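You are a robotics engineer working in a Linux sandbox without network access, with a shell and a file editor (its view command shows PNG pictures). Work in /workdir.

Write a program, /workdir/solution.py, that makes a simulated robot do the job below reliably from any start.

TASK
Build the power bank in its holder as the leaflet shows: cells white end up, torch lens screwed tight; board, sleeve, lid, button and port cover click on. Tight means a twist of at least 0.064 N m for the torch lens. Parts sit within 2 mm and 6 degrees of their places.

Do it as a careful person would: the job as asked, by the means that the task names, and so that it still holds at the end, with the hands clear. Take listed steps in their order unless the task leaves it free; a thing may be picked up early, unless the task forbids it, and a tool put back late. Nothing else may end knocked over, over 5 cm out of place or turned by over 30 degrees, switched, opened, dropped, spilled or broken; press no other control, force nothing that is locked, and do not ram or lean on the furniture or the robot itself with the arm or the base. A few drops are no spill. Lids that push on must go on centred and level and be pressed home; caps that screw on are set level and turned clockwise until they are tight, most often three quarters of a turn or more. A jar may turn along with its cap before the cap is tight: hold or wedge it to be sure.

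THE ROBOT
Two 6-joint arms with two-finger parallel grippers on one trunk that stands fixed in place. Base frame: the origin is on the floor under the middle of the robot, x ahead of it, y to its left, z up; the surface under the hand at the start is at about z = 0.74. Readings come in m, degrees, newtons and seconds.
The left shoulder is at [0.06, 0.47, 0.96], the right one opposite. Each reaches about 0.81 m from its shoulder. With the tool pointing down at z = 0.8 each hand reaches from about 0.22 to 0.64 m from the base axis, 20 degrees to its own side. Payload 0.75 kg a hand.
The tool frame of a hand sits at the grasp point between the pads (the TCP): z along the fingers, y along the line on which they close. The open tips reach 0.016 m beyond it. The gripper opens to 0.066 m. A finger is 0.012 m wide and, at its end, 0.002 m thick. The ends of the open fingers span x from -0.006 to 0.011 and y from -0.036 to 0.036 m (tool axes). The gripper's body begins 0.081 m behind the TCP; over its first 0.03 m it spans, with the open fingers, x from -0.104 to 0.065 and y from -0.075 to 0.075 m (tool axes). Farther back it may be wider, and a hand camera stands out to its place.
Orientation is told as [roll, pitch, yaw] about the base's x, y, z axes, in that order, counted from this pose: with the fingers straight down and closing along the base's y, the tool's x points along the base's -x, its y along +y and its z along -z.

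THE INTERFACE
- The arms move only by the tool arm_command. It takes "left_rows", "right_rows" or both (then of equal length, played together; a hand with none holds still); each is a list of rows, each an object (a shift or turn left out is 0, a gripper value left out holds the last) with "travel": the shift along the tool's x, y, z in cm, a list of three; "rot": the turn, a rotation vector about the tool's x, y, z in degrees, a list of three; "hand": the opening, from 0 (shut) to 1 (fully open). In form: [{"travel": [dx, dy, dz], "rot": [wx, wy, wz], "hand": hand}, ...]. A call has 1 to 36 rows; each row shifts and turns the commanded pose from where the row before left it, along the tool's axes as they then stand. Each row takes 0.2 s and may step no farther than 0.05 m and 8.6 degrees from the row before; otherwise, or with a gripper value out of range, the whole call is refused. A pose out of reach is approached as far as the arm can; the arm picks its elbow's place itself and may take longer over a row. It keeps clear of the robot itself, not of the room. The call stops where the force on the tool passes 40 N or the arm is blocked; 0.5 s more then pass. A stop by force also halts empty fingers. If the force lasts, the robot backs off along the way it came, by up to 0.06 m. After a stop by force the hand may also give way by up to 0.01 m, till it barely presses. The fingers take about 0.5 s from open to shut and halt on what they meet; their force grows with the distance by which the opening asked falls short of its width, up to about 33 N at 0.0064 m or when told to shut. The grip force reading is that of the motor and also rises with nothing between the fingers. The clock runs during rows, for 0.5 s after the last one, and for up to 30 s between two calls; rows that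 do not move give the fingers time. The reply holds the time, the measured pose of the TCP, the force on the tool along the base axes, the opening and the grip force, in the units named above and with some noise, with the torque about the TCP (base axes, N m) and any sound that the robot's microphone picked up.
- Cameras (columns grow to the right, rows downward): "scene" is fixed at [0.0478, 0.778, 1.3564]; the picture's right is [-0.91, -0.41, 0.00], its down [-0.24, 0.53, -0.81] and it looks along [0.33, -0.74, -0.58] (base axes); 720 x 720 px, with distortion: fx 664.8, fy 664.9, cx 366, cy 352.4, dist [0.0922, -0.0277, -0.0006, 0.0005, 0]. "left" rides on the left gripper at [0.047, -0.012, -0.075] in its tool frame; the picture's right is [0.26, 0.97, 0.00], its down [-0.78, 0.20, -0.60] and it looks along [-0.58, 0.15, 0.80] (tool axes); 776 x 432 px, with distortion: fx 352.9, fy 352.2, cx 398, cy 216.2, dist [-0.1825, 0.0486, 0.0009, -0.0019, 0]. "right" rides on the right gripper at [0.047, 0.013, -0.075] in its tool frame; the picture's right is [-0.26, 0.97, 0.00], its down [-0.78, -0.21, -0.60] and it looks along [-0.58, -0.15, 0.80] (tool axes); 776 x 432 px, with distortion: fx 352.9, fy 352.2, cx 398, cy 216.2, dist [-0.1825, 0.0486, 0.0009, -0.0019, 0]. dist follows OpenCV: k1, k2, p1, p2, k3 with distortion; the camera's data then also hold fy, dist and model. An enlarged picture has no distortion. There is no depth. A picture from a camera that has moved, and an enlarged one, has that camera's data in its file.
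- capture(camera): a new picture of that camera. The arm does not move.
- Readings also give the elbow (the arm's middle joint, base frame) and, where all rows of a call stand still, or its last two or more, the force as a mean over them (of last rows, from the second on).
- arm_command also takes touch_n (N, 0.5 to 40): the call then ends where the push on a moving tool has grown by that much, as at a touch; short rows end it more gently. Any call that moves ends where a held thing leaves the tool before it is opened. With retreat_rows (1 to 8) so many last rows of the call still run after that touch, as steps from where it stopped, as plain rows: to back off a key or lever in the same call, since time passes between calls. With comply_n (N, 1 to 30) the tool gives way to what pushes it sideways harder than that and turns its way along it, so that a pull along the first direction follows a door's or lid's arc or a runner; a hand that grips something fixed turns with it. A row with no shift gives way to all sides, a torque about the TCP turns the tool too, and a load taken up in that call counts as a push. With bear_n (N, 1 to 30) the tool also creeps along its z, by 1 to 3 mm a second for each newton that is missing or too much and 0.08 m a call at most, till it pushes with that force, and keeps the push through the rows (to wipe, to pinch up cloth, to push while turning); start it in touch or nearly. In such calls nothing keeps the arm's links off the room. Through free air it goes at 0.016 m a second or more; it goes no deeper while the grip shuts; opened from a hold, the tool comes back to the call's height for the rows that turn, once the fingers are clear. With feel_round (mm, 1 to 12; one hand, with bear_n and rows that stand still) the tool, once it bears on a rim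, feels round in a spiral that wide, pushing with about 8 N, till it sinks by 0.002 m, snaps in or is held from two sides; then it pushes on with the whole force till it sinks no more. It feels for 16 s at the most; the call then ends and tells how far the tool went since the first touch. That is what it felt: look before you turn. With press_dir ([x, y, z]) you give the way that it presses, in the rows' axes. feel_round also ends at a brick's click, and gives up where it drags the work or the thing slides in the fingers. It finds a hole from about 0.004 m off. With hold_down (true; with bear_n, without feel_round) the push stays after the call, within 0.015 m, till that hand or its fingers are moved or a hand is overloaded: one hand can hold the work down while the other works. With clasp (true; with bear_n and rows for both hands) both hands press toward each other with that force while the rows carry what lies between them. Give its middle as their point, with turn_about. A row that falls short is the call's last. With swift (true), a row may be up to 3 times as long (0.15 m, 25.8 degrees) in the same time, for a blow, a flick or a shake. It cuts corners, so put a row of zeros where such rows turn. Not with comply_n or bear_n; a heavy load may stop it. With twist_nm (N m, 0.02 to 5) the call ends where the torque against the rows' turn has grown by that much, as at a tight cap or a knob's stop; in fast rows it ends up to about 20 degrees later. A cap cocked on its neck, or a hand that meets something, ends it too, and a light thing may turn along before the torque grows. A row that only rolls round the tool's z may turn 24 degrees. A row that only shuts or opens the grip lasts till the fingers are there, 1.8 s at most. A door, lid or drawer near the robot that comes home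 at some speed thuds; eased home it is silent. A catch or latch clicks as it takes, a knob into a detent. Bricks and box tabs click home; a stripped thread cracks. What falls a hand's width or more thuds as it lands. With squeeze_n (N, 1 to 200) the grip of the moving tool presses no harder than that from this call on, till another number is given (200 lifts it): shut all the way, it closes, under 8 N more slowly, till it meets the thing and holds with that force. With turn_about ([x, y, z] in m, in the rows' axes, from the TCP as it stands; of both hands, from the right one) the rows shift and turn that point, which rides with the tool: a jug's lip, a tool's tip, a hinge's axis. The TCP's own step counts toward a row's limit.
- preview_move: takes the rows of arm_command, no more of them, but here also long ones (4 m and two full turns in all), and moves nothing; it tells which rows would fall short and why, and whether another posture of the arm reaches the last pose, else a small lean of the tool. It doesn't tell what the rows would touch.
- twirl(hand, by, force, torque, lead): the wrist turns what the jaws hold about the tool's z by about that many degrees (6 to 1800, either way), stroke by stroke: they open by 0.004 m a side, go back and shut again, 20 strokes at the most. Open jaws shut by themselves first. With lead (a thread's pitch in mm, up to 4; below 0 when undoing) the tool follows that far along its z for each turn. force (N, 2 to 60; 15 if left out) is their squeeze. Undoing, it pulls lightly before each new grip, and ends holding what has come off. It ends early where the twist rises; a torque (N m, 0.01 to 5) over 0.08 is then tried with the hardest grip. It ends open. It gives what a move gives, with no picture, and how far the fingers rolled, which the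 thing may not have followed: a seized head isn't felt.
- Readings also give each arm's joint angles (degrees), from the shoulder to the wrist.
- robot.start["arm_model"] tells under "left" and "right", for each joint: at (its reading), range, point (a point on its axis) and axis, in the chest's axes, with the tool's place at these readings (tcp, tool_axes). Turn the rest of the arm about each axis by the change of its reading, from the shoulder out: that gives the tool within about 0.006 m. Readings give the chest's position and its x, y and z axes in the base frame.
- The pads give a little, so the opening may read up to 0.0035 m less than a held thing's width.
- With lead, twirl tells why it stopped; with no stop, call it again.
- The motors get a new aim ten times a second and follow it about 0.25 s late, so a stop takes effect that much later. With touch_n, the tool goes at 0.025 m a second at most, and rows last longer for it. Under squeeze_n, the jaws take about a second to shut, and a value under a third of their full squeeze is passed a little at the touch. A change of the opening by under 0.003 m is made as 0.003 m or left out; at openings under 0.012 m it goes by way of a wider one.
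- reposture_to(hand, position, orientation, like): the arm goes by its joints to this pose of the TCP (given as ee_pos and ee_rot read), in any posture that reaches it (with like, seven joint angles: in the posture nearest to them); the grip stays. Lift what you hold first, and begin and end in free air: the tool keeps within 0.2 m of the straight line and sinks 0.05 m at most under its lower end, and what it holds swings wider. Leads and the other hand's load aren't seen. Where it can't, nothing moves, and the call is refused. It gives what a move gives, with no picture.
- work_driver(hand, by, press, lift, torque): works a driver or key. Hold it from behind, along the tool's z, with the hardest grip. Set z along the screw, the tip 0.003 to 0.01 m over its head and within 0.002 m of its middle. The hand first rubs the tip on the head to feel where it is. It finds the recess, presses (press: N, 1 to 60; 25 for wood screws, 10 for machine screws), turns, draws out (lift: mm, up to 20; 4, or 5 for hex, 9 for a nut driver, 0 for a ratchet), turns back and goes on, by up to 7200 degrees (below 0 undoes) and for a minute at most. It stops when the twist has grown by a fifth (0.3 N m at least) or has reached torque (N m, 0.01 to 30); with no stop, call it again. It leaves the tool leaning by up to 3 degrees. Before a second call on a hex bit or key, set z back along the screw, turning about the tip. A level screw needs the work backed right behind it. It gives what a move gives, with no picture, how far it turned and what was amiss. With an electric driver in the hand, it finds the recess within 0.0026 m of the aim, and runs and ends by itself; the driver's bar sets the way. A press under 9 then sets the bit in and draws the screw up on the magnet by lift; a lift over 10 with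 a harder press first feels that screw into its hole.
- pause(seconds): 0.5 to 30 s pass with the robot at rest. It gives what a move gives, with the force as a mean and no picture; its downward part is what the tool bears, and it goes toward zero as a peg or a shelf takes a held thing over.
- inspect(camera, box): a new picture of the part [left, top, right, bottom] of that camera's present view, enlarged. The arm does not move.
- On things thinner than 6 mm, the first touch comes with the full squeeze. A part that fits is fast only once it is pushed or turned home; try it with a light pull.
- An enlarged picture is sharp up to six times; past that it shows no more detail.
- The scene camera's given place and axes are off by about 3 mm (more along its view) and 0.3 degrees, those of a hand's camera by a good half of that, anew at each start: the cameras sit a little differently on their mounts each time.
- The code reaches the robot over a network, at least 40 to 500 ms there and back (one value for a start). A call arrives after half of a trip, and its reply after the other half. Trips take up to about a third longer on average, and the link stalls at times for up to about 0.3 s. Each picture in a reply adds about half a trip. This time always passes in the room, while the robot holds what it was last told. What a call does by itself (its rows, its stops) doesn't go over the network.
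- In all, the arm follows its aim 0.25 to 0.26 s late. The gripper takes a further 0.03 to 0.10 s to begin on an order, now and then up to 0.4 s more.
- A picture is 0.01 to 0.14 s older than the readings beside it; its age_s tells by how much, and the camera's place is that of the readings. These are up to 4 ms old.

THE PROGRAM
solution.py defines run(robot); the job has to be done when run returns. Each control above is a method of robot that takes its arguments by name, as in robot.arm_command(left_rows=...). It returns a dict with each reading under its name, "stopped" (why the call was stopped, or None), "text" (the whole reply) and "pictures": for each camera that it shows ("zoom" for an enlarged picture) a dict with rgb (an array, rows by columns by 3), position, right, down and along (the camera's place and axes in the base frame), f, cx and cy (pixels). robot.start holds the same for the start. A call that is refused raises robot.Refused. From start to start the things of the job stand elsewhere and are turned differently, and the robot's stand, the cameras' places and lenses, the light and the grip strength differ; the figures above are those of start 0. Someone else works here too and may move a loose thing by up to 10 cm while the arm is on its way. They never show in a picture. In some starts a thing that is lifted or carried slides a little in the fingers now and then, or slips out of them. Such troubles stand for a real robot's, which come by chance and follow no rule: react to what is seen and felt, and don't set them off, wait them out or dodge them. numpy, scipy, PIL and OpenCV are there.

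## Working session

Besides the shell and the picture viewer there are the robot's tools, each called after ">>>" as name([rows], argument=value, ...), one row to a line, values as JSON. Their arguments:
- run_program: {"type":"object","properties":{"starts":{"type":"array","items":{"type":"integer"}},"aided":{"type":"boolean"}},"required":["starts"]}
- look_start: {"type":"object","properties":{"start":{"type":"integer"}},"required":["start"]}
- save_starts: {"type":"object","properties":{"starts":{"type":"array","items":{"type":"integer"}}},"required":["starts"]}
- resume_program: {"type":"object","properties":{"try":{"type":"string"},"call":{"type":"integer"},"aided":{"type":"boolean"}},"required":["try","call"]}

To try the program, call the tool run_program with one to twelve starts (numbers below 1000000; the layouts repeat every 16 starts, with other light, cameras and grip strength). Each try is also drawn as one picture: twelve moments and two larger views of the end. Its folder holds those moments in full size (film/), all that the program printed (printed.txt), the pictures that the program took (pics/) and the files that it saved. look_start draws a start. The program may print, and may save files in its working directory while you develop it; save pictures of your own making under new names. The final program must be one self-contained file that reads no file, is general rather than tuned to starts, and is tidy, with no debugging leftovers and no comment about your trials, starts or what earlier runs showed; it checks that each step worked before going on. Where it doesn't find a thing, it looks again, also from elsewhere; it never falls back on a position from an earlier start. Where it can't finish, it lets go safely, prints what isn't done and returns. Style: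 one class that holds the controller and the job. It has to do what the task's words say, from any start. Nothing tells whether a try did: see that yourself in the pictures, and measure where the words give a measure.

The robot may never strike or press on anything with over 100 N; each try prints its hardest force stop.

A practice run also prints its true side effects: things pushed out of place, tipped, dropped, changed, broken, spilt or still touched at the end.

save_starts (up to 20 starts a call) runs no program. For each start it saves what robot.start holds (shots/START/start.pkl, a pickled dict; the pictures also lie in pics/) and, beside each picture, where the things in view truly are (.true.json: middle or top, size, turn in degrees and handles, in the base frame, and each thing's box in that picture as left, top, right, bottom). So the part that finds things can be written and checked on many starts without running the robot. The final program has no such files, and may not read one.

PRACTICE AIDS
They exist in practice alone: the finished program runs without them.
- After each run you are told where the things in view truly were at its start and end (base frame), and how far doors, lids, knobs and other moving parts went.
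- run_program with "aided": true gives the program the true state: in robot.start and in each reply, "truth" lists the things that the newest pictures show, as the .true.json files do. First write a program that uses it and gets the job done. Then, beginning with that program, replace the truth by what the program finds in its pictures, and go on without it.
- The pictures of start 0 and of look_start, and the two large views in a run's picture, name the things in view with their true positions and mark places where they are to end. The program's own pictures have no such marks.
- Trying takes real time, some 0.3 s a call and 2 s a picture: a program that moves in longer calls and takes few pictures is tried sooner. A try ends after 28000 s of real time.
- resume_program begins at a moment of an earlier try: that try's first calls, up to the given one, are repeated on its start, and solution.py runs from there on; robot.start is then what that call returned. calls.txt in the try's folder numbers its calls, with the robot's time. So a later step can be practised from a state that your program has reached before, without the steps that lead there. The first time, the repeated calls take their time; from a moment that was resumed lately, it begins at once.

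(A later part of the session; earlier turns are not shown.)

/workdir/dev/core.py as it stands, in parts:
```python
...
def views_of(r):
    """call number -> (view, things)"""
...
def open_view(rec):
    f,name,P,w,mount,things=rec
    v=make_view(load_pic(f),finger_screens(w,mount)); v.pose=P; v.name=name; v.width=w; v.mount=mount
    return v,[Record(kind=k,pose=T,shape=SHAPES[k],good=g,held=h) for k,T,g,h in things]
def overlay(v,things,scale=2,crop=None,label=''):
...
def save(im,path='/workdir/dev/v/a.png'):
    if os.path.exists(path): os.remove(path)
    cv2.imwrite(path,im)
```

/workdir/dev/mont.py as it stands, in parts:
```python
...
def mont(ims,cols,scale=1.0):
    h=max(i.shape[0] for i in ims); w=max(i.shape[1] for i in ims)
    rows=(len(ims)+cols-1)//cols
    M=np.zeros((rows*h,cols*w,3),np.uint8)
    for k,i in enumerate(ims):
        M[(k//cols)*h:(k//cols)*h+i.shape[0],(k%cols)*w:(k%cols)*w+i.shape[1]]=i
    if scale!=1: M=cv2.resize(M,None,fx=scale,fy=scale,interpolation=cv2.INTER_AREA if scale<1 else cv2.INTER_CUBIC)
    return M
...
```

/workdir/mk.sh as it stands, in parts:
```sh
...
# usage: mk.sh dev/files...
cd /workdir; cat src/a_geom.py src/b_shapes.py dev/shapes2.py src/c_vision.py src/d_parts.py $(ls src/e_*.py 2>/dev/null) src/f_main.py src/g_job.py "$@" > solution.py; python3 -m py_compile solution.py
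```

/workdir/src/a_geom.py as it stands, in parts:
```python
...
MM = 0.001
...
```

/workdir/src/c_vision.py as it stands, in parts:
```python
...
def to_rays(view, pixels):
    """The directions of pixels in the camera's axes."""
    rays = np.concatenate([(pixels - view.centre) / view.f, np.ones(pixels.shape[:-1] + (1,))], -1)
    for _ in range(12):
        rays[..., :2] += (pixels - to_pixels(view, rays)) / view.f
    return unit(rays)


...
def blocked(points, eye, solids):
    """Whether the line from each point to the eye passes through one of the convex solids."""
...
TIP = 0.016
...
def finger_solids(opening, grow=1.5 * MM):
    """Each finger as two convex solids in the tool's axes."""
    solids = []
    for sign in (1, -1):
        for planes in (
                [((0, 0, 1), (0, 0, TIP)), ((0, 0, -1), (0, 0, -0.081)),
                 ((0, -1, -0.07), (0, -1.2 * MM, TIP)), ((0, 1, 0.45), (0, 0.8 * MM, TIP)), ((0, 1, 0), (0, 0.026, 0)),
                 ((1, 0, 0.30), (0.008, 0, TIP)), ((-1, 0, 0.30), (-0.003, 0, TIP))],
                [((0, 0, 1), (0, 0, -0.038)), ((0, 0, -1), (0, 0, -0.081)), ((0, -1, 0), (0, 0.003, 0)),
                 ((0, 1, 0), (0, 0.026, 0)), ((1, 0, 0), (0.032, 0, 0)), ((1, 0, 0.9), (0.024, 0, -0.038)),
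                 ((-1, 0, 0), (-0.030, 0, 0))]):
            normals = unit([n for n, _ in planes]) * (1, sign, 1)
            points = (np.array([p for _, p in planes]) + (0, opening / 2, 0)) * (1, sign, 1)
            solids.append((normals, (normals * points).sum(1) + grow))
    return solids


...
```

View /workdir/runs/028_start48/film.png

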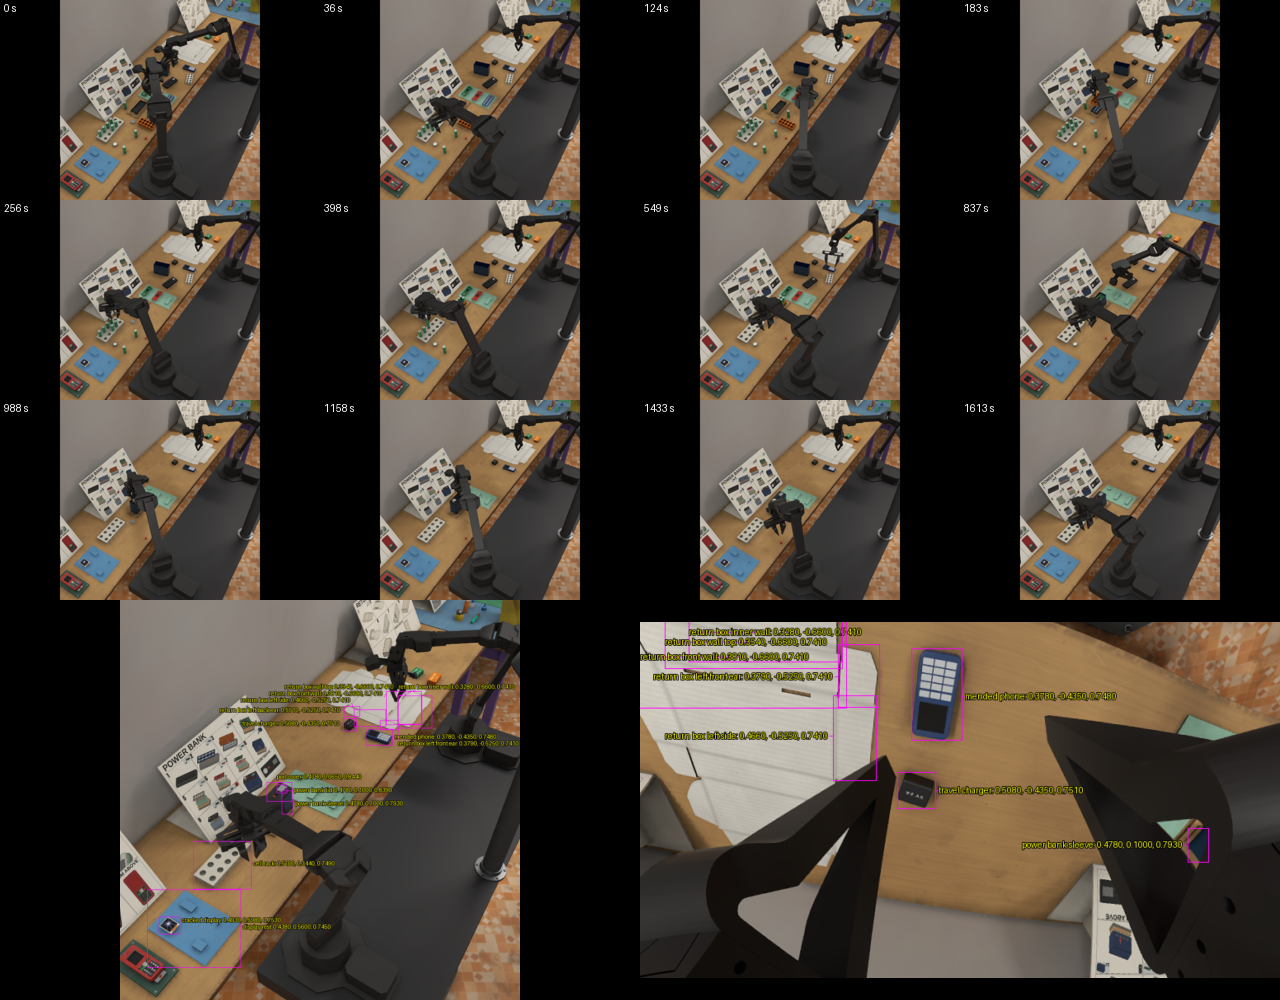

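```bash
cd /workdir; sed -n 321,331p runs/028_start48/log.txt | cut -c1-200; sed -n 395,440p runs/028_start48/log.txt | cut -c1-200;  sed -n 540,556p runs/028_start48/log.txt | cut -c1-200; cat dev/show.py | head -40
```

```text
485 881s REL lid [-0.3 -0.1 1.3 -0.2 -0.0 -0.0] 
489 900s look l sleeve:83/0.84/1 lid:171/0.78/0 
496 914s steer 6 [0.2 0.5 1.8 -0.1 -0.3 0.1] [-0.2 0.5 -0.5 0.0 0.1 0.1]
   push 32
    p 498 [-0.1 0.1 -0.4] F [2.1 -2.9 11.4]
    p 499 [-0.3 0.1 -0.5] F [1.8 -1.5 14.2]
   ! 500 ['heard: snap']
    p 500 [-0.8 -0.1 -1.6] F [6.0 -5.3 18.2]
    p 501 [-0.8 0.4 -1.1] F [1.4 0.2 0.6]
504 924s look l sleeve:109/0.67/4 lid:194/0.78/1 
504 924s SEC lid True [5.7 1.6 1.3 0.2 0.2 0.4]
592 1126s PLAN cover [436.6 217.6 740.3 -2.0 2.9 10.0] left direct cost 3.6 lean -8 at [0.0 0.0 6.6] cpu 0.1
594 1129s look l lid:173/0.66/10 cover:96/1.00/9 
594 1129s PLAN cover [437.0 218.5 739.0 -6.1 -1.2 9.0] left direct cost 3.4 lean -8 at [0.0 0.0 6.6] cpu 0.1
597 1138s look l lid:234/0.80/5 cover:96/1.00/10 
599 1141s look l lid?:8/0.12/0 cover:96/1.00/0 
601 1143s look l cover:96/0.98/2 
602 1145s steer 1 [-0.6 1.6 -0.2 -0.2 0.1 0.1]
603 1147s attach cover width 26.7 33.6
605 1148s look l lid?:5/0.20/0 cover:58/1.00/1 hand[0.5 -0.8 -0.6 2.1 -0.5 0.4]
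607 1156s look l lid?:130/0.52/21 cover:57/1.00/4 hand[0.5 -2.8 -2.4 5.0 -1.0 0.4]
609 1158s look l lid:157/0.60/5 cover:58/1.00/0 hand[0.5 -2.9 -2.4 4.9 -1.2 0.4]
    f 610 [0.9 -1.0 3.6 0.1 -0.2 -179.8] F [0.3 0.0 7.3]
    f 611 [0.8 -1.2 3.6 -0.2 0.1 179.7] F [-3.0 4.8 6.4]
    f 612 [-0.7 1.7 7.1 0.1 -0.2 179.9] F [-1.5 0.5 8.5]
    f 613 [-0.5 1.9 7.1 0.1 -0.2 -179.8] F [-2.4 1.5 8.5]
616 1170s look l lid:160/0.62/1 cover:58/1.00/0 hand[0.4 -2.9 -2.5 5.0 -1.4 0.5]
    f 617 [-0.4 2.1 6.9 0.2 -0.2 -179.9] F [-1.3 1.8 8.4]
    f 618 [-0.2 2.4 6.8 0.4 -0.3 -179.7] F [2.8 -2.5 12.4]
    f 619 [-0.1 0.2 6.1 0.3 -0.3 -179.9] F [-3.3 2.7 8.3]
   push 9
    p 620 [-1.8 -0.5 -2.9] F [4.0 -3.9 12.1]
    p 621 [-2.0 -0.4 -2.0] F [-2.5 1.6 0.0]
623 1180s look l lid:153/0.61/0 cover:58/1.00/0 hand[0.4 -2.9 -2.4 4.9 -1.5 0.5]
    f 624 [0.3 -1.7 3.5 -0.1 0.0 179.9] F [-0.6 0.6 5.9]
   push 26
    p 625 [-0.3 0.0 -0.3] F [3.4 -2.5 11.8]
   ! 626 ['heard: snap']
    p 626 [-1.1 -0.1 -0.9] F [4.6 -4.8 15.3]
    p 627 [-1.4 0.3 -0.4] F [-0.5 0.2 -2.0]
    f 628 [-0.0 -2.9 3.2 0.3 -0.5 -179.9] F [4.8 -4.1 3.0]
630 1189s look l lid:152/0.61/5 cover:91/1.00/5 
630 1189s REL cover [0.1 -1.8 2.9 -1.8 0.7 0.5] snapped
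630 1189s SEC cover True [0.1 -1.8 2.9 -1.8 0.7 0.5]
630 1189s PLAN button [293.6 278.0 740.5 0.1 0.1 2.5] left direct cost 1.1 lean 0 at [0.0 0.0 6.7] cpu 0.4
632 1195s look l lid:156/1.00/0 cover:96/1.00/16 
632 1195s PLAN button [293.6 278.0 740.5 0.1 0.1 2.5] left direct cost 1.0 lean 0 at [0.0 0.0 6.7] cpu 0.4
634 1202s look l lid?:0/0.00/0 button:44/1.00/2 
636 1204s look l button:44/1.00/0 
638 1206s look l button:44/0.91/0 
640 1210s steer 2 [-2.0 2.2 -1.6 0.2 0.5 0.0] [-0.9 0.9 0.5 -0.0 0.1 -0.2]
641 1212s attach button width 11.3 32.6
643 1214s look l button?:8/1.00/0 hand[0.0 0.0 0.0 0.0 0.0 0.0]
645 1215s look l button?:8/1.00/0 hand[0.0 0.0 0.0 0.0 0.0 0.0]
PRINT Trying again: the button isn't where it should be.
648 1224s look l lid?:0/0.00/0 button?:8/1.00/0 hand[0.0 0.0 0.0 0.0 0.0 0.0]
650 1226s look l button?:8/1.00/0 hand[0.0 0.0 0.0 0.0 0.0 0.0]
804 1565s PLAN button [297.7 318.9 740.3 0.1 -0.1 -0.0] left direct cost 2.6 lean 24 at [0.0 0.0 7.2] cpu 0.3
806 1572s look l button:23/1.00/1 
808 1574s look l button:26/1.00/0 
810 1576s look l button:31/0.97/1 
812 1580s steer 2 [-2.0 0.8 0.7 0.3 0.6 -0.1] [-0.4 0.1 -0.4 0.1 0.4 -0.2]
813 1582s attach button width 11.3 33.4
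815 1584s look l button:10/1.00/0 hand[0.6 -0.6 0.2 0.0 0.1 -0.0]
818 1593s look l lid:52/1.00/0 button:10/1.00/0 hand[0.7 -0.5 0.4 -0.1 0.2 -0.0]
820 1595s look l lid:50/1.00/1 button?:10/0.60/0 hand[0.7 -0.5 0.4 -0.1 0.2 -0.0]
    f 821 [-0.7 -0.5 0.6 -0.0 0.2 -120.4] F [-1.0 -0.7 4.0]
   push 26
   ! 822 ['heard: snap']
    p 822 [0.4 -0.4 -1.2] F [4.5 -3.0 9.7]
    p 823 [1.0 -0.8 -1.0] F [2.0 -1.8 3.0]
    f 824 [-0.3 0.4 -0.7 0.4 -0.1 -120.0] F [2.1 -1.0 1.7]
826 1603s look l lid:67/0.97/0 button:22/1.00/0 
826 1603s REL button [0.0 -0.0 0.1 -0.0 0.1 0.0] snapped
import sys; sys.path.insert(0,'/workdir/dev')
from core import *
import argparse
ap=argparse.ArgumentParser(); ap.add_argument('run'); ap.add_argument('n',nargs='*',type=int); ap.add_argument('-s',type=float,default=1); ap.add_argument('-c',type=int,nargs=4); ap.add_argument('-k',type=int,default=2); ap.add_argument('-p',action='store_true'); ap.add_argument('-o',default='a')
a=ap.parse_args(); V=views_of(a.run)
if not a.n: print(list(V)); sys.exit()
ims=[]
for n in a.n:
    n=min(V,key=lambda m:abs(m-n)); v,th=open_view(V[n]); ims.append(overlay(v,[] if a.p else th,a.s,a.c,'%d %s'%(n,v.name)))
save(mont(ims,min(a.k,len(ims))),'/workdir/dev/v/%s.png'%a.o)
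```

```bash
cd /workdir; python3 dev/show.py runs/028_start48 489 504 607 630 643 820 -s 2 -c 230 130 530 400 -k 3
```

```text
(no output)
```

View /workdir/dev/v/a.png

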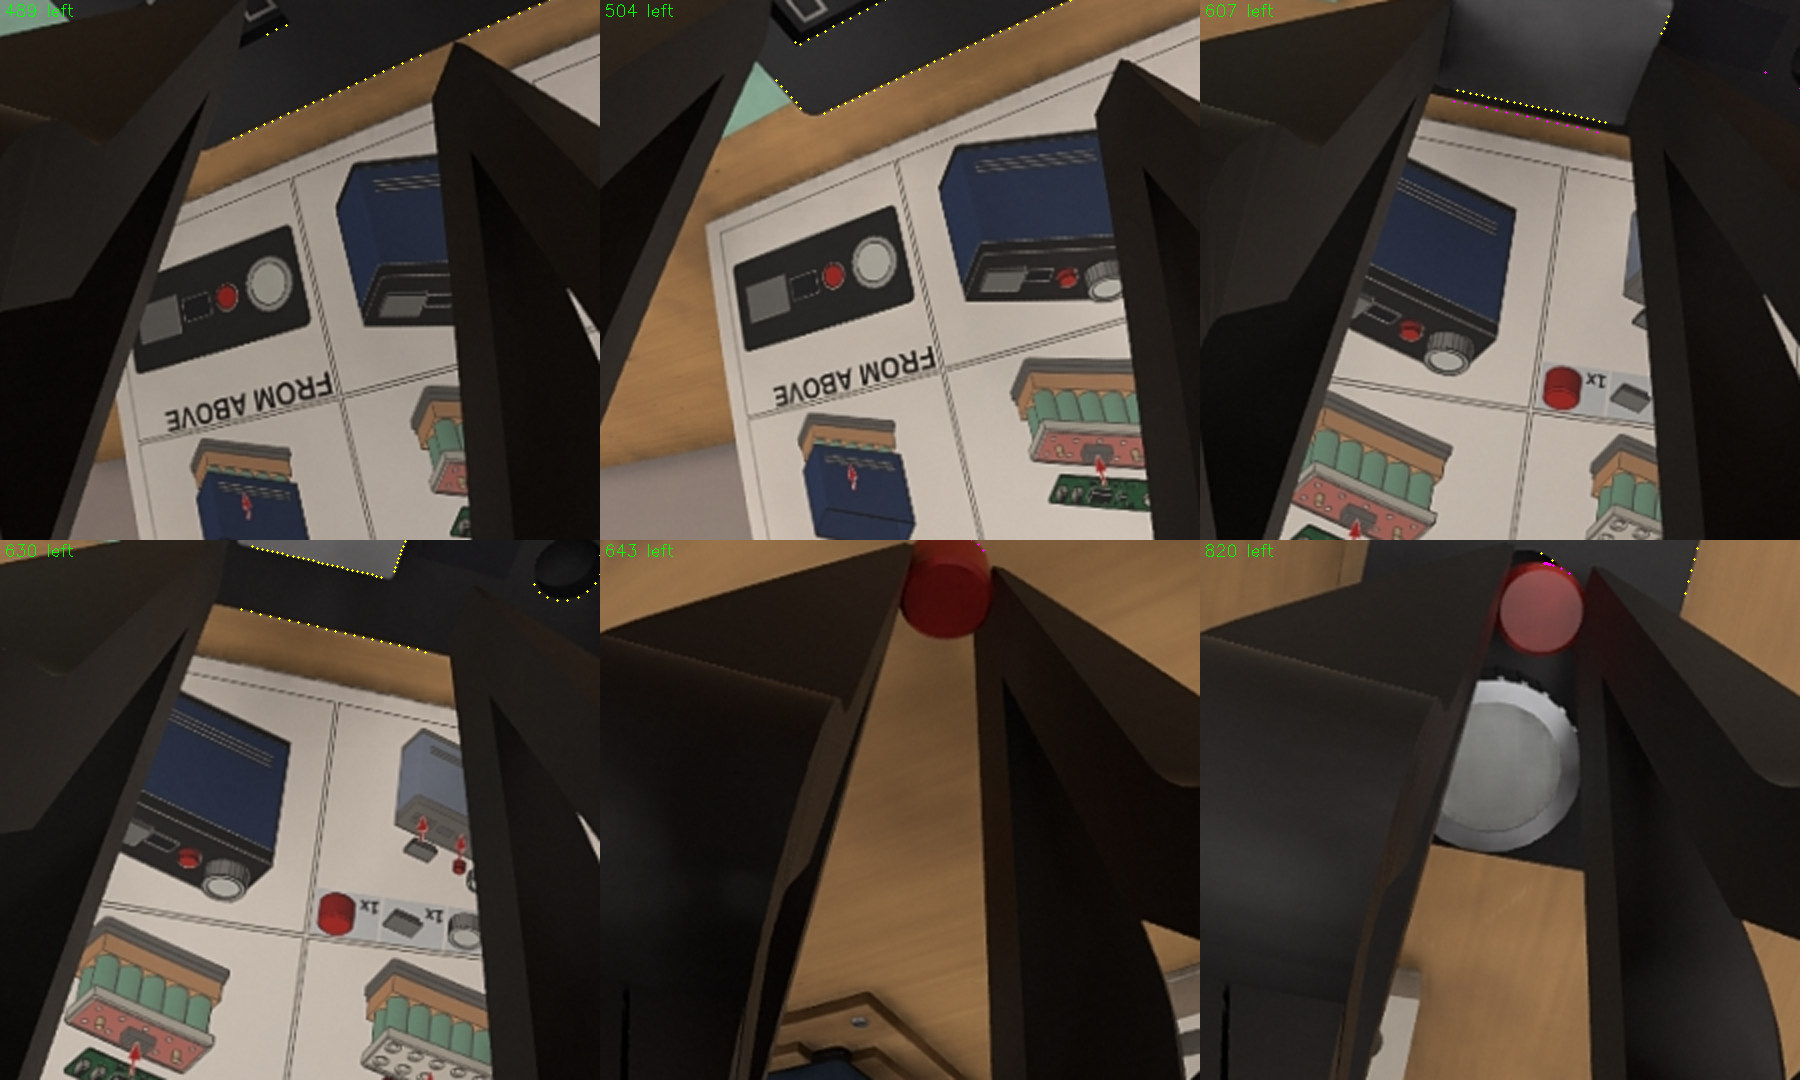

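```bash
cd /workdir; cat > dev/s1.py <<'E'
import sys; sys.path.insert(0,'/workdir/dev')
from core import *
ims=[]
for run,n in [(a.split(':')[0],int(a.split(':')[1])) for a in sys.argv[1:]]:
    V=views_of('runs/'+run); n=min(V,key=lambda m:abs(m-n)); v,th=open_view(V[n])
    g=np.stack(np.meshgrid(np.arange(776.),np.arange(432.)),-1)
    h=blocked(to_rays(v,g).reshape(-1,3),np.zeros(3),v.screens).reshape(432,776).astype(np.uint8)
    e=cv2.morphologyEx(h,cv2.MORPH_GRADIENT,np.ones((2,2),np.uint8))>0
    v.rgb=np.clip(255*(v.rgb/255.)**0.6,0,255).astype(np.uint8); v.rgb[e]=(0,255,0)
    ims.append(overlay(v,th,1.6,(220,40,560,400),'%s %d w%.1f'%(run,n,v.width*1000)))
save(mont(ims,3))
E
python3 dev/s1.py 028_start48:643 028_start48:820 028_start48:607 028_start48:115 028_start48:357 028_start48:385
```

```text
(no output)
```

View /workdir/dev/v/a.png

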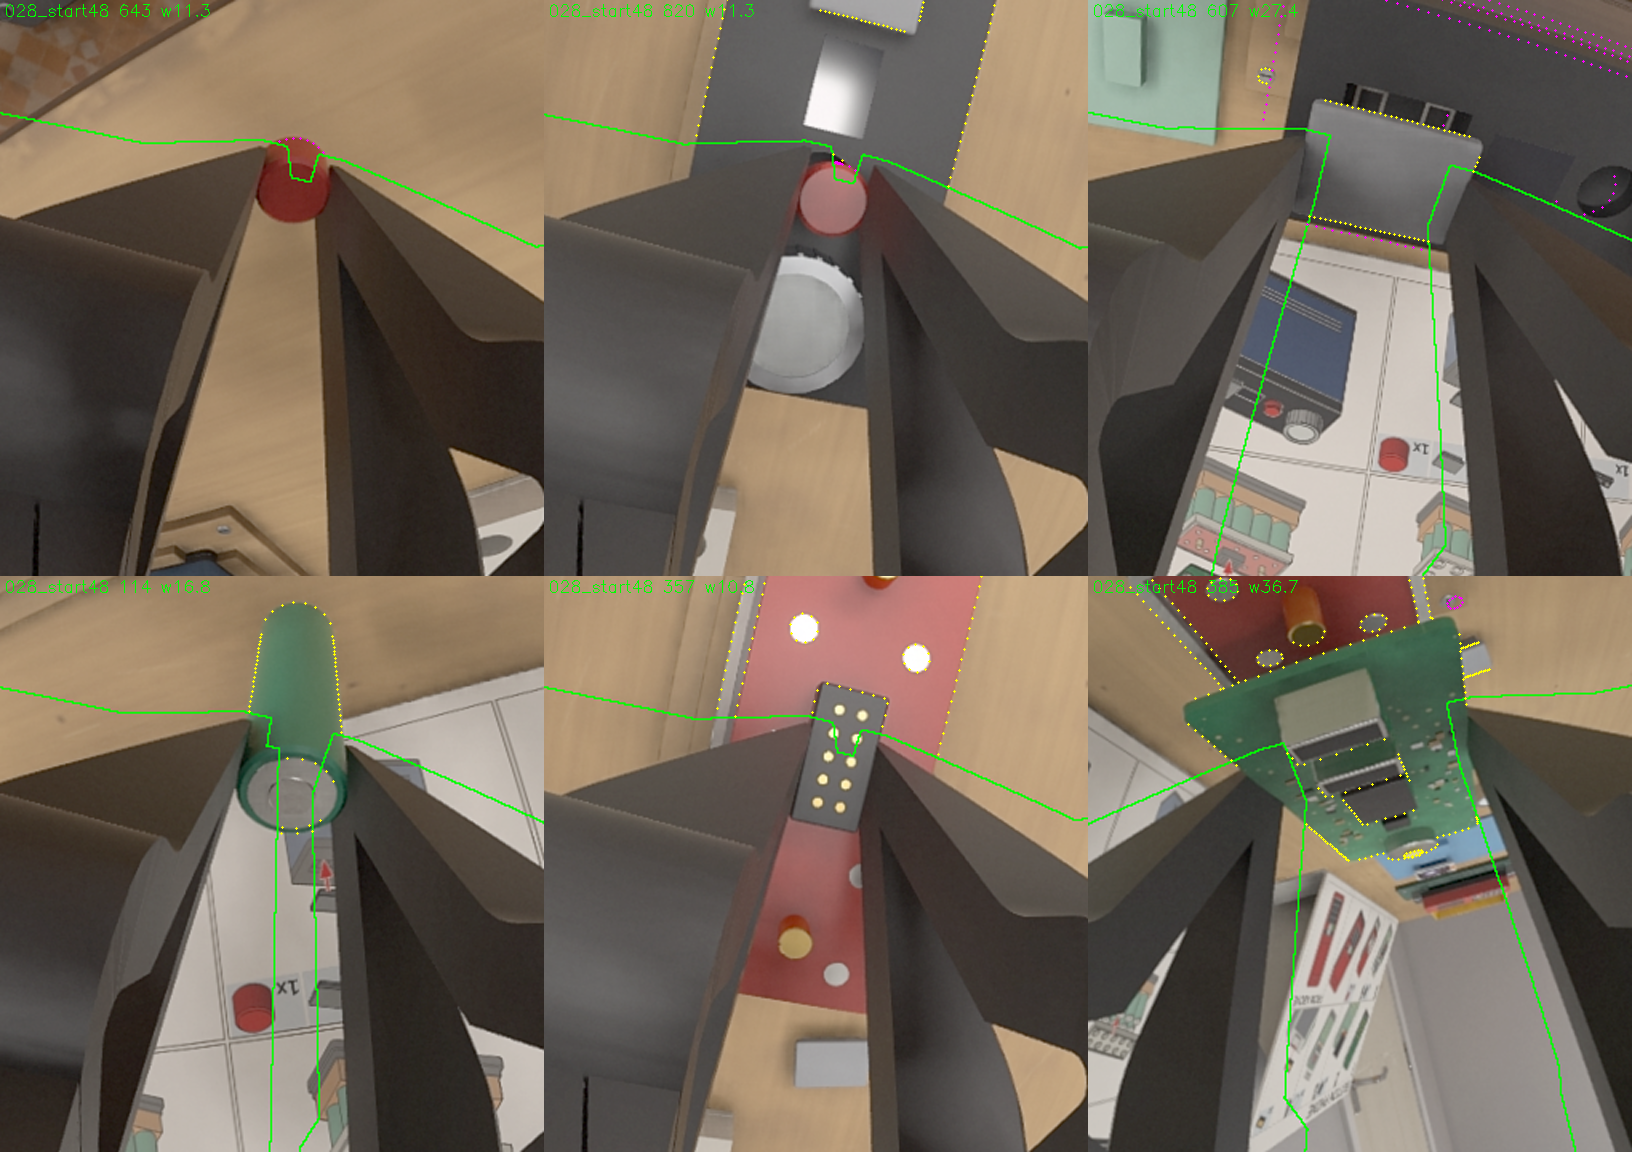

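```bash
cd /workdir; python3 - <<'E'
p='src/c_vision.py'; s=open(p).read()
s=s.replace("((0, -1, -0.07), (0, -1.2 * MM, TIP))","((0, -1, -0.07), (0, 1.0 * MM, TIP))").replace("((0, 1, 0.45), (0, 0.8 * MM, TIP))","((0, 1, 0.45), (0, 1.2 * MM, TIP))").replace("((0, -1, 0), (0, 0.003, 0)),","((0, -1, 0), (0, 0.0055, 0)),")
open(p,'w').write(s)
E
python3 dev/s1.py 028_start48:643 028_start48:820 028_start48:607 028_start50:115 028_start53:357 028_start48:385
```

```text
(no output)
```

View /workdir/dev/v/a.png

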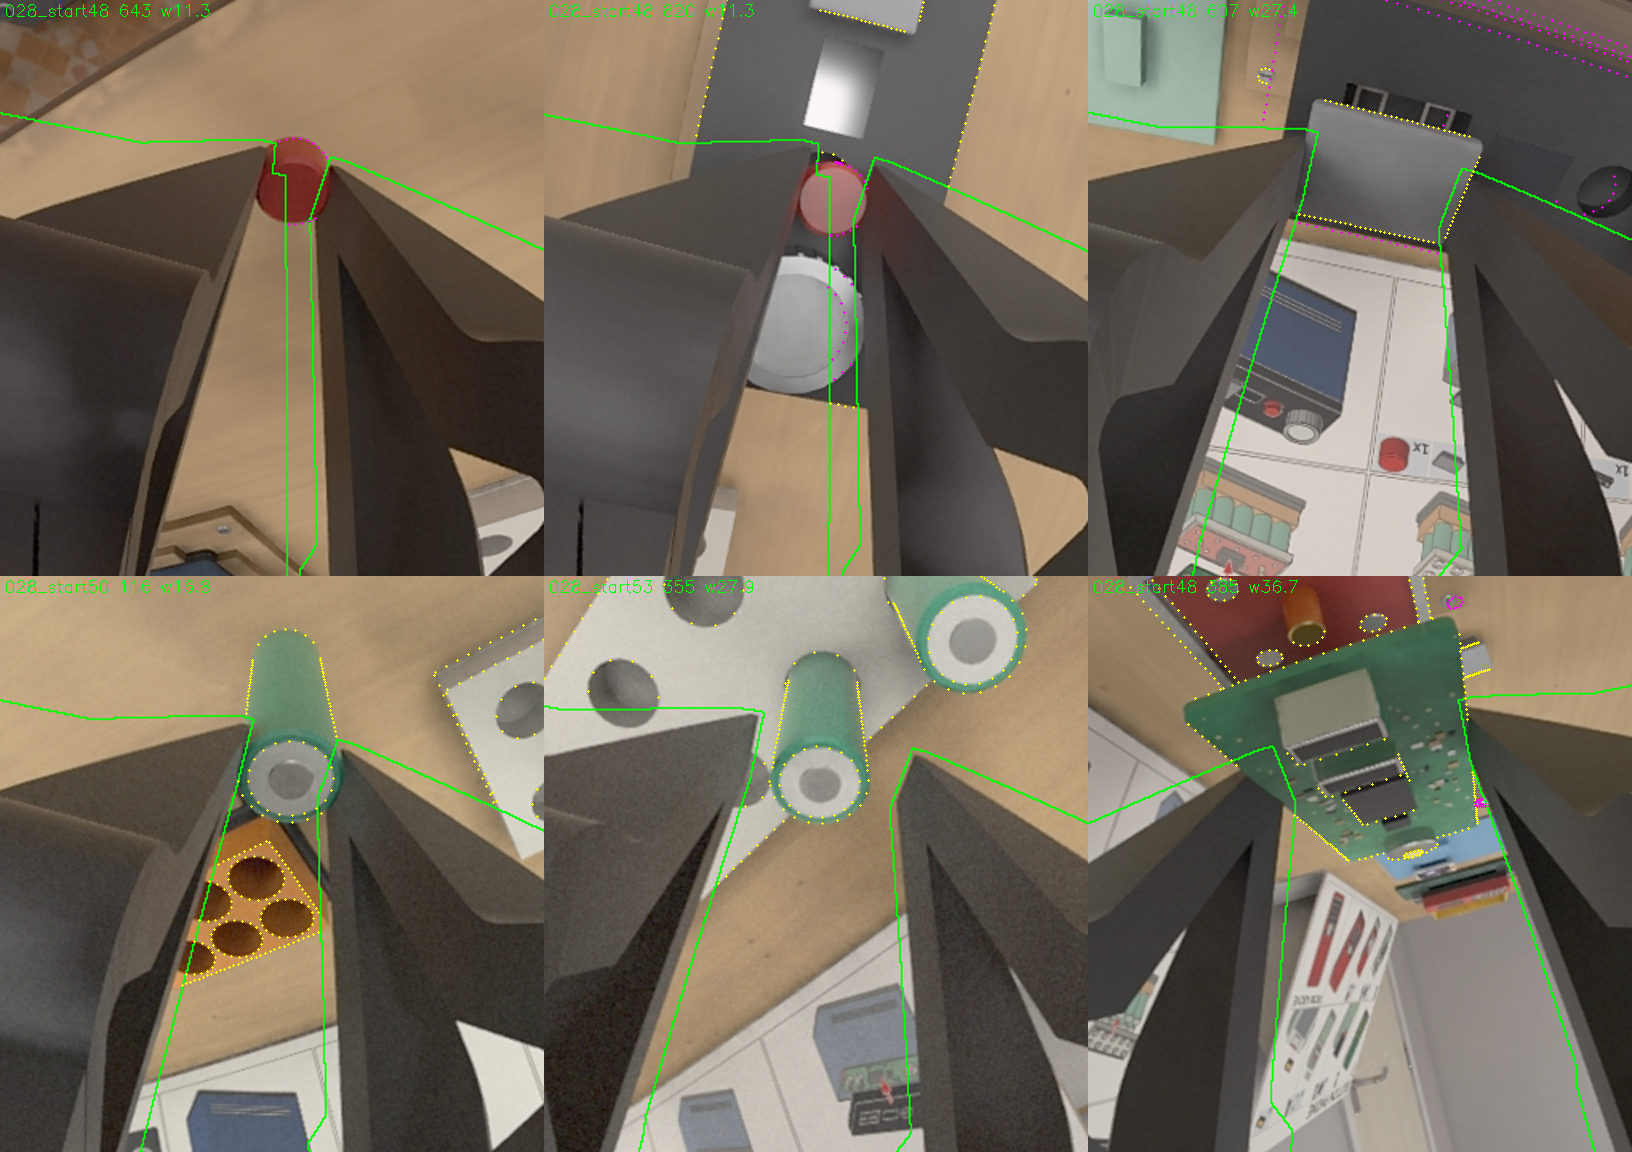

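```bash
cd /workdir; sed -i 's/((0, -1, 0), (0, 0.0055, 0)),/((0, -1, 0), (0, 0.009, 0)),/' src/c_vision.py; for s in 52 55 61; do echo == $s; grep -n -m1 -B14 "fingers don't get round the \(board\|blue\|lid\)" runs/028_start$s/log.txt | cut -c1-210; done
```

```text
== 52
367-613 1030s look r red?:0/0.00/0 board:30/1.00/0 hand[-0.2 0.8 0.6 1.9 1.3 -1.4]
368-615 1032s look r red?:0/0.00/0 board:29/1.00/0 hand[-0.1 0.7 0.5 2.1 1.4 -1.5]
369-    f 616 [1.3 1.5 -0.6 0.2 -0.2 0.2] F [-0.3 -0.2 5.6]
370-    f 617 [-0.2 0.0 -5.1 -0.3 0.1 0.2] F [-0.9 -0.8 1.0]
371-619 1036s look r red?:0/0.00/0 board:92/0.99/1 
372-619 1036s REL board [0.3 0.4 0.2 -0.5 -0.5 0.8] 
373-619 1036s PLAN board [346.1 0.4 740.2 -0.4 -0.6 15.8] left direct cost 3.1 lean 32 at [-15.0 0.0 4.0] cpu 0.7
374-624 1061s look l red:201/0.98/7 board:108/0.86/1 
375-624 1061s PLAN board [346.1 0.5 740.3 -0.1 -0.6 15.9] left direct cost 3.1 lean 32 at [-15.0 0.0 4.0] cpu 0.7
376-627 1072s look l board:199/0.97/5 
377-629 1074s look l board:182/0.92/2 
378-   ! 630 ["left hand out of reach, approached as far as the arm can: row 1 (row 1: the arm would meet the robot's body; s"]
379-631 1075s look l board:182/0.92/1 
380-643 1097s steer 12 [-0.3 2.7 -39.1 1.2 0.1 0.1] [0.1 3.0 -39.2 1.2 0.1 0.0]
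381:PRINT Trying again: the fingers don't get round the board.
== 55
10-62 106s look r blue:199/1.00/0 holder:11/1.00/1 hand[-1.0 0.4 -0.0 0.8 -0.1 0.1]
11-64 108s look r blue:200/1.00/0 holder?:1/1.00/0 hand[-1.0 0.4 -0.1 0.8 -0.1 0.1]
12-    f 65 [0.4 -0.1 1.0 -0.0 0.2 0.3] F [-4.2 -5.0 6.9]
13-    f 66 [0.7 0.9 1.1 0.3 0.1 0.2] F [-3.3 -4.1 6.9]
14-68 113s look r blue:215/1.00/0 holder:11/1.00/1 
15-68 113s REL blue [-0.1 -0.1 -0.3 0.3 0.0 0.3] 
16-68 113s PLAN blue [405.6 -0.1 739.7 -0.0 0.3 90.3] left direct/8 cost 10.3 lean 16 at [47.0 0.0 -0.0] cpu 2.8
17-73 137s look l blue:129/1.00/10 holder:210/0.89/6 
18-75 139s look l holder:179/0.80/1 
19-75 139s PLAN blue [405.3 0.1 739.8 -0.0 -0.2 90.3] left direct/4 cost 10.7 lean 24 at [42.0 0.0 -0.3] cpu 6.3
20-77 152s look l deep:114/1.00/16 blue:215/1.00/13 holder?:0/0.00/0 
21-79 154s look l blue:170/1.00/5 holder?:0/0.00/0 
22-81 155s look l blue:148/1.00/5 
23-93 178s steer 12 [-0.5 -0.2 -2.9 -0.0 0.1 0.1] [-0.6 0.1 -2.9 -0.0 0.1 0.1]
24:PRINT Trying again: the fingers don't get round the blue.
== 61
299-    f 456 [2.6 -1.8 1.7 -0.1 -0.5 -0.2] F [-0.2 -0.3 0.5]
300-    f 457 [2.3 -1.7 1.4 -0.1 -0.5 -0.2] F [-0.2 0.6 -0.4]
301-459 788s look r lid:171/0.88/2 
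302-459 788s REL lid [1.3 -0.7 -0.0 0.2 0.1 -0.3] 
303-459 788s PLAN lid [244.1 -138.7 740.0 -0.1 0.2 89.7] left direct cost 1.8 lean 24 at [0.0 0.0 11.9] cpu 0.2
304-463 805s look l holder?:237/0.12/1 sleeve:323/0.85/2 lid?:0/0.00/0 
305-463 805s PLAN lid [244.1 -138.7 740.0 -0.1 0.2 89.7] left direct cost 1.8 lean 24 at [0.0 0.0 11.9] cpu 0.2
306-466 815s look l lid:229/0.76/1 
307-468 817s look l lid:202/0.78/1 
308-   ! 469 ["left hand out of reach, approached as far as the arm can: row 3 (row 3: the arm would meet the robot's body; s"]
309-470 819s look l lid:185/0.73/0 
310-   ! 471 ["left hand out of reach, approached as far as the arm can: row 4 (row 4: the arm would meet the robot's body; s"]
311-   ! 472 ["left hand out of reach, approached as far as the arm can: row 5 (row 5: the arm would meet the robot's body; s"]
312-482 841s steer 12 [1.9 -1.5 -16.3 0.4 -0.0 0.2] [0.2 0.3 -18.4 0.4 0.1 -0.4]
313:PRINT Trying again: the fingers don't get round the lid.
```

```bash
cd /workdir; cat src/a_geom.py | sed -n '95,202p'
```

```text
def yaw_of(T):
    return np.arctan2(T[1, 0], T[0, 0])


def tilt_of(T):
    return np.arccos(np.clip(T[2, 2], -1, 1))


def wrap(angle, period=2 * np.pi):
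    return (angle + period / 2) % period - period / 2


def unit(v):
    v = np.asarray(v, float)
    return v / np.maximum(np.linalg.norm(v, axis=-1, keepdims=True), 1e-12)


def skew(v):
    return np.array([[0, -v[2], v[1]], [v[2], 0, -v[0]], [-v[1], v[0], 0]])


def orthonormal(R):
    u, _, vt = np.linalg.svd(R)
    return u @ vt


def between(A, B, step, turn):
    """Poses on the straight way from A to B, A left out."""
    d = difference(B, A)
    n = int(max(1, np.ceil(np.linalg.norm(d[:3]) / step), np.ceil(np.linalg.norm(d[3:]) / turn)))
    return [nudged(A, d * k / n) for k in range(1, n + 1)]


# ---------------------------------------------------------------- kinematics

UPPER_ARM = np.array([0.05955, 0.0, 0.30])
FOREARM = 0.30
WRIST = 0.19974
LONGEST = 0.603
JOINT_LOW = np.array([-175, -104, 2, -175, -105, -175]) * DEG
JOINT_HIGH = np.array([175, 70, 178, 175, 126, 175]) * DEG


def forward(shoulder, q):
    """The tool's pose, and the axis of each joint with a point on it."""
    R1 = rot_z(q[0])
    R2 = R1 @ rot_y(q[1])
    R3 = R2 @ rot_y(q[2])
    R4 = R3 @ rot_z(q[3])
    R5 = R4 @ rot_y(q[4])
    elbow = shoulder + R2 @ UPPER_ARM
    wrist = elbow + FOREARM * R3[:, 2]
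    axes = np.array([UP, R1[:, 1], R1[:, 1], R3[:, 2], R4[:, 1], R5[:, 2]])
    points = np.array([shoulder, shoulder, elbow, wrist, wrist, wrist])
    return pose(R5 @ rot_z(q[5]), wrist + WRIST * R5[:, 2]), axes, points


def jacobian(shoulder, q, at=None):
    """How a point that rides with the tool (the TCP if none is given) shifts and turns with each joint."""
    T, axes, points = forward(shoulder, q)
    return np.vstack([np.cross(axes, (T[:3, 3] if at is None else at) - points).T, axes.T])


def spare_reach(shoulder, wrist):
    """How much farther out the wrist could go at its height before the elbow is straight or the shoulder at its stop."""
    w = wrist - shoulder
    out, _, up = rot_y(JOINT_HIGH[1] - 0.7 * DEG) @ UPPER_ARM
    straight = np.sqrt(np.maximum(LONGEST ** 2 - w[..., 2] ** 2, 0.01))
    stopped = out + np.sqrt(np.maximum(FOREARM ** 2 - np.minimum(w[..., 2] - up, 0) ** 2, 0))
    return np.minimum(straight, stopped) - np.hypot(w[..., 0], w[..., 1])


def wrist_of(T):
    return T[..., :3, 3] - WRIST * T[..., :3, 2]


def drawn_in(shoulder, T, spare=0.0):
    """T shifted level toward the shoulder till so much reach is to spare."""
    return shifted(T, unit((wrist_of(T) - shoulder) * (1, 1, 0)) * min(spare_reach(shoulder, wrist_of(T)) - spare, 0))


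def joints_for(shoulder, T):
    """The elbow-up joint angles for a tool pose; for one out of reach, those of the stretched arm."""
    w = wrist_of(T) - shoulder
    upper, offset = np.linalg.norm(UPPER_ARM), np.arctan2(UPPER_ARM[0], UPPER_ARM[2])
    bend = np.arccos(np.clip((w @ w - upper ** 2 - FOREARM ** 2) / (2 * upper * FOREARM), -1, 1))
    lean = np.arctan2(np.hypot(w[0], w[1]), w[2]) - np.arctan2(FOREARM * np.sin(bend), upper + FOREARM * np.cos(bend))
    waist = np.arctan2(w[1], w[0])
    R = (rot_z(waist) @ rot_y(lean + bend)).T @ T[:3, :3]
    return np.array([waist, lean - offset, bend + offset, np.arctan2(R[1, 2], R[0, 2]),
                     np.arccos(np.clip(R[2, 2], -1, 1)), np.arctan2(R[2, 1], -R[2, 0])])


def read_pose(reply, hand):
    roll, pitch, yaw = np.array(reply[hand + "_ee_rot"]) * DEG
    return pose(rot_z(yaw) @ rot_y(pitch) @ rot_x(roll) @ DOWN, reply[hand + "_ee_pos"])


def read_angles(T):
    """A tool's orientation as the robot tells it."""
    R = T[:3, :3] @ DOWN
    return (np.array([np.arctan2(R[2, 1], R[2, 2]), -np.arcsin(R[2, 0]), yaw_of(R)]) / DEG).tolist()


def camera_pose(picture):
    return pose(orthonormal(np.array([picture["right"], picture["down"], picture["along"]], float).T), picture["position"])
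```

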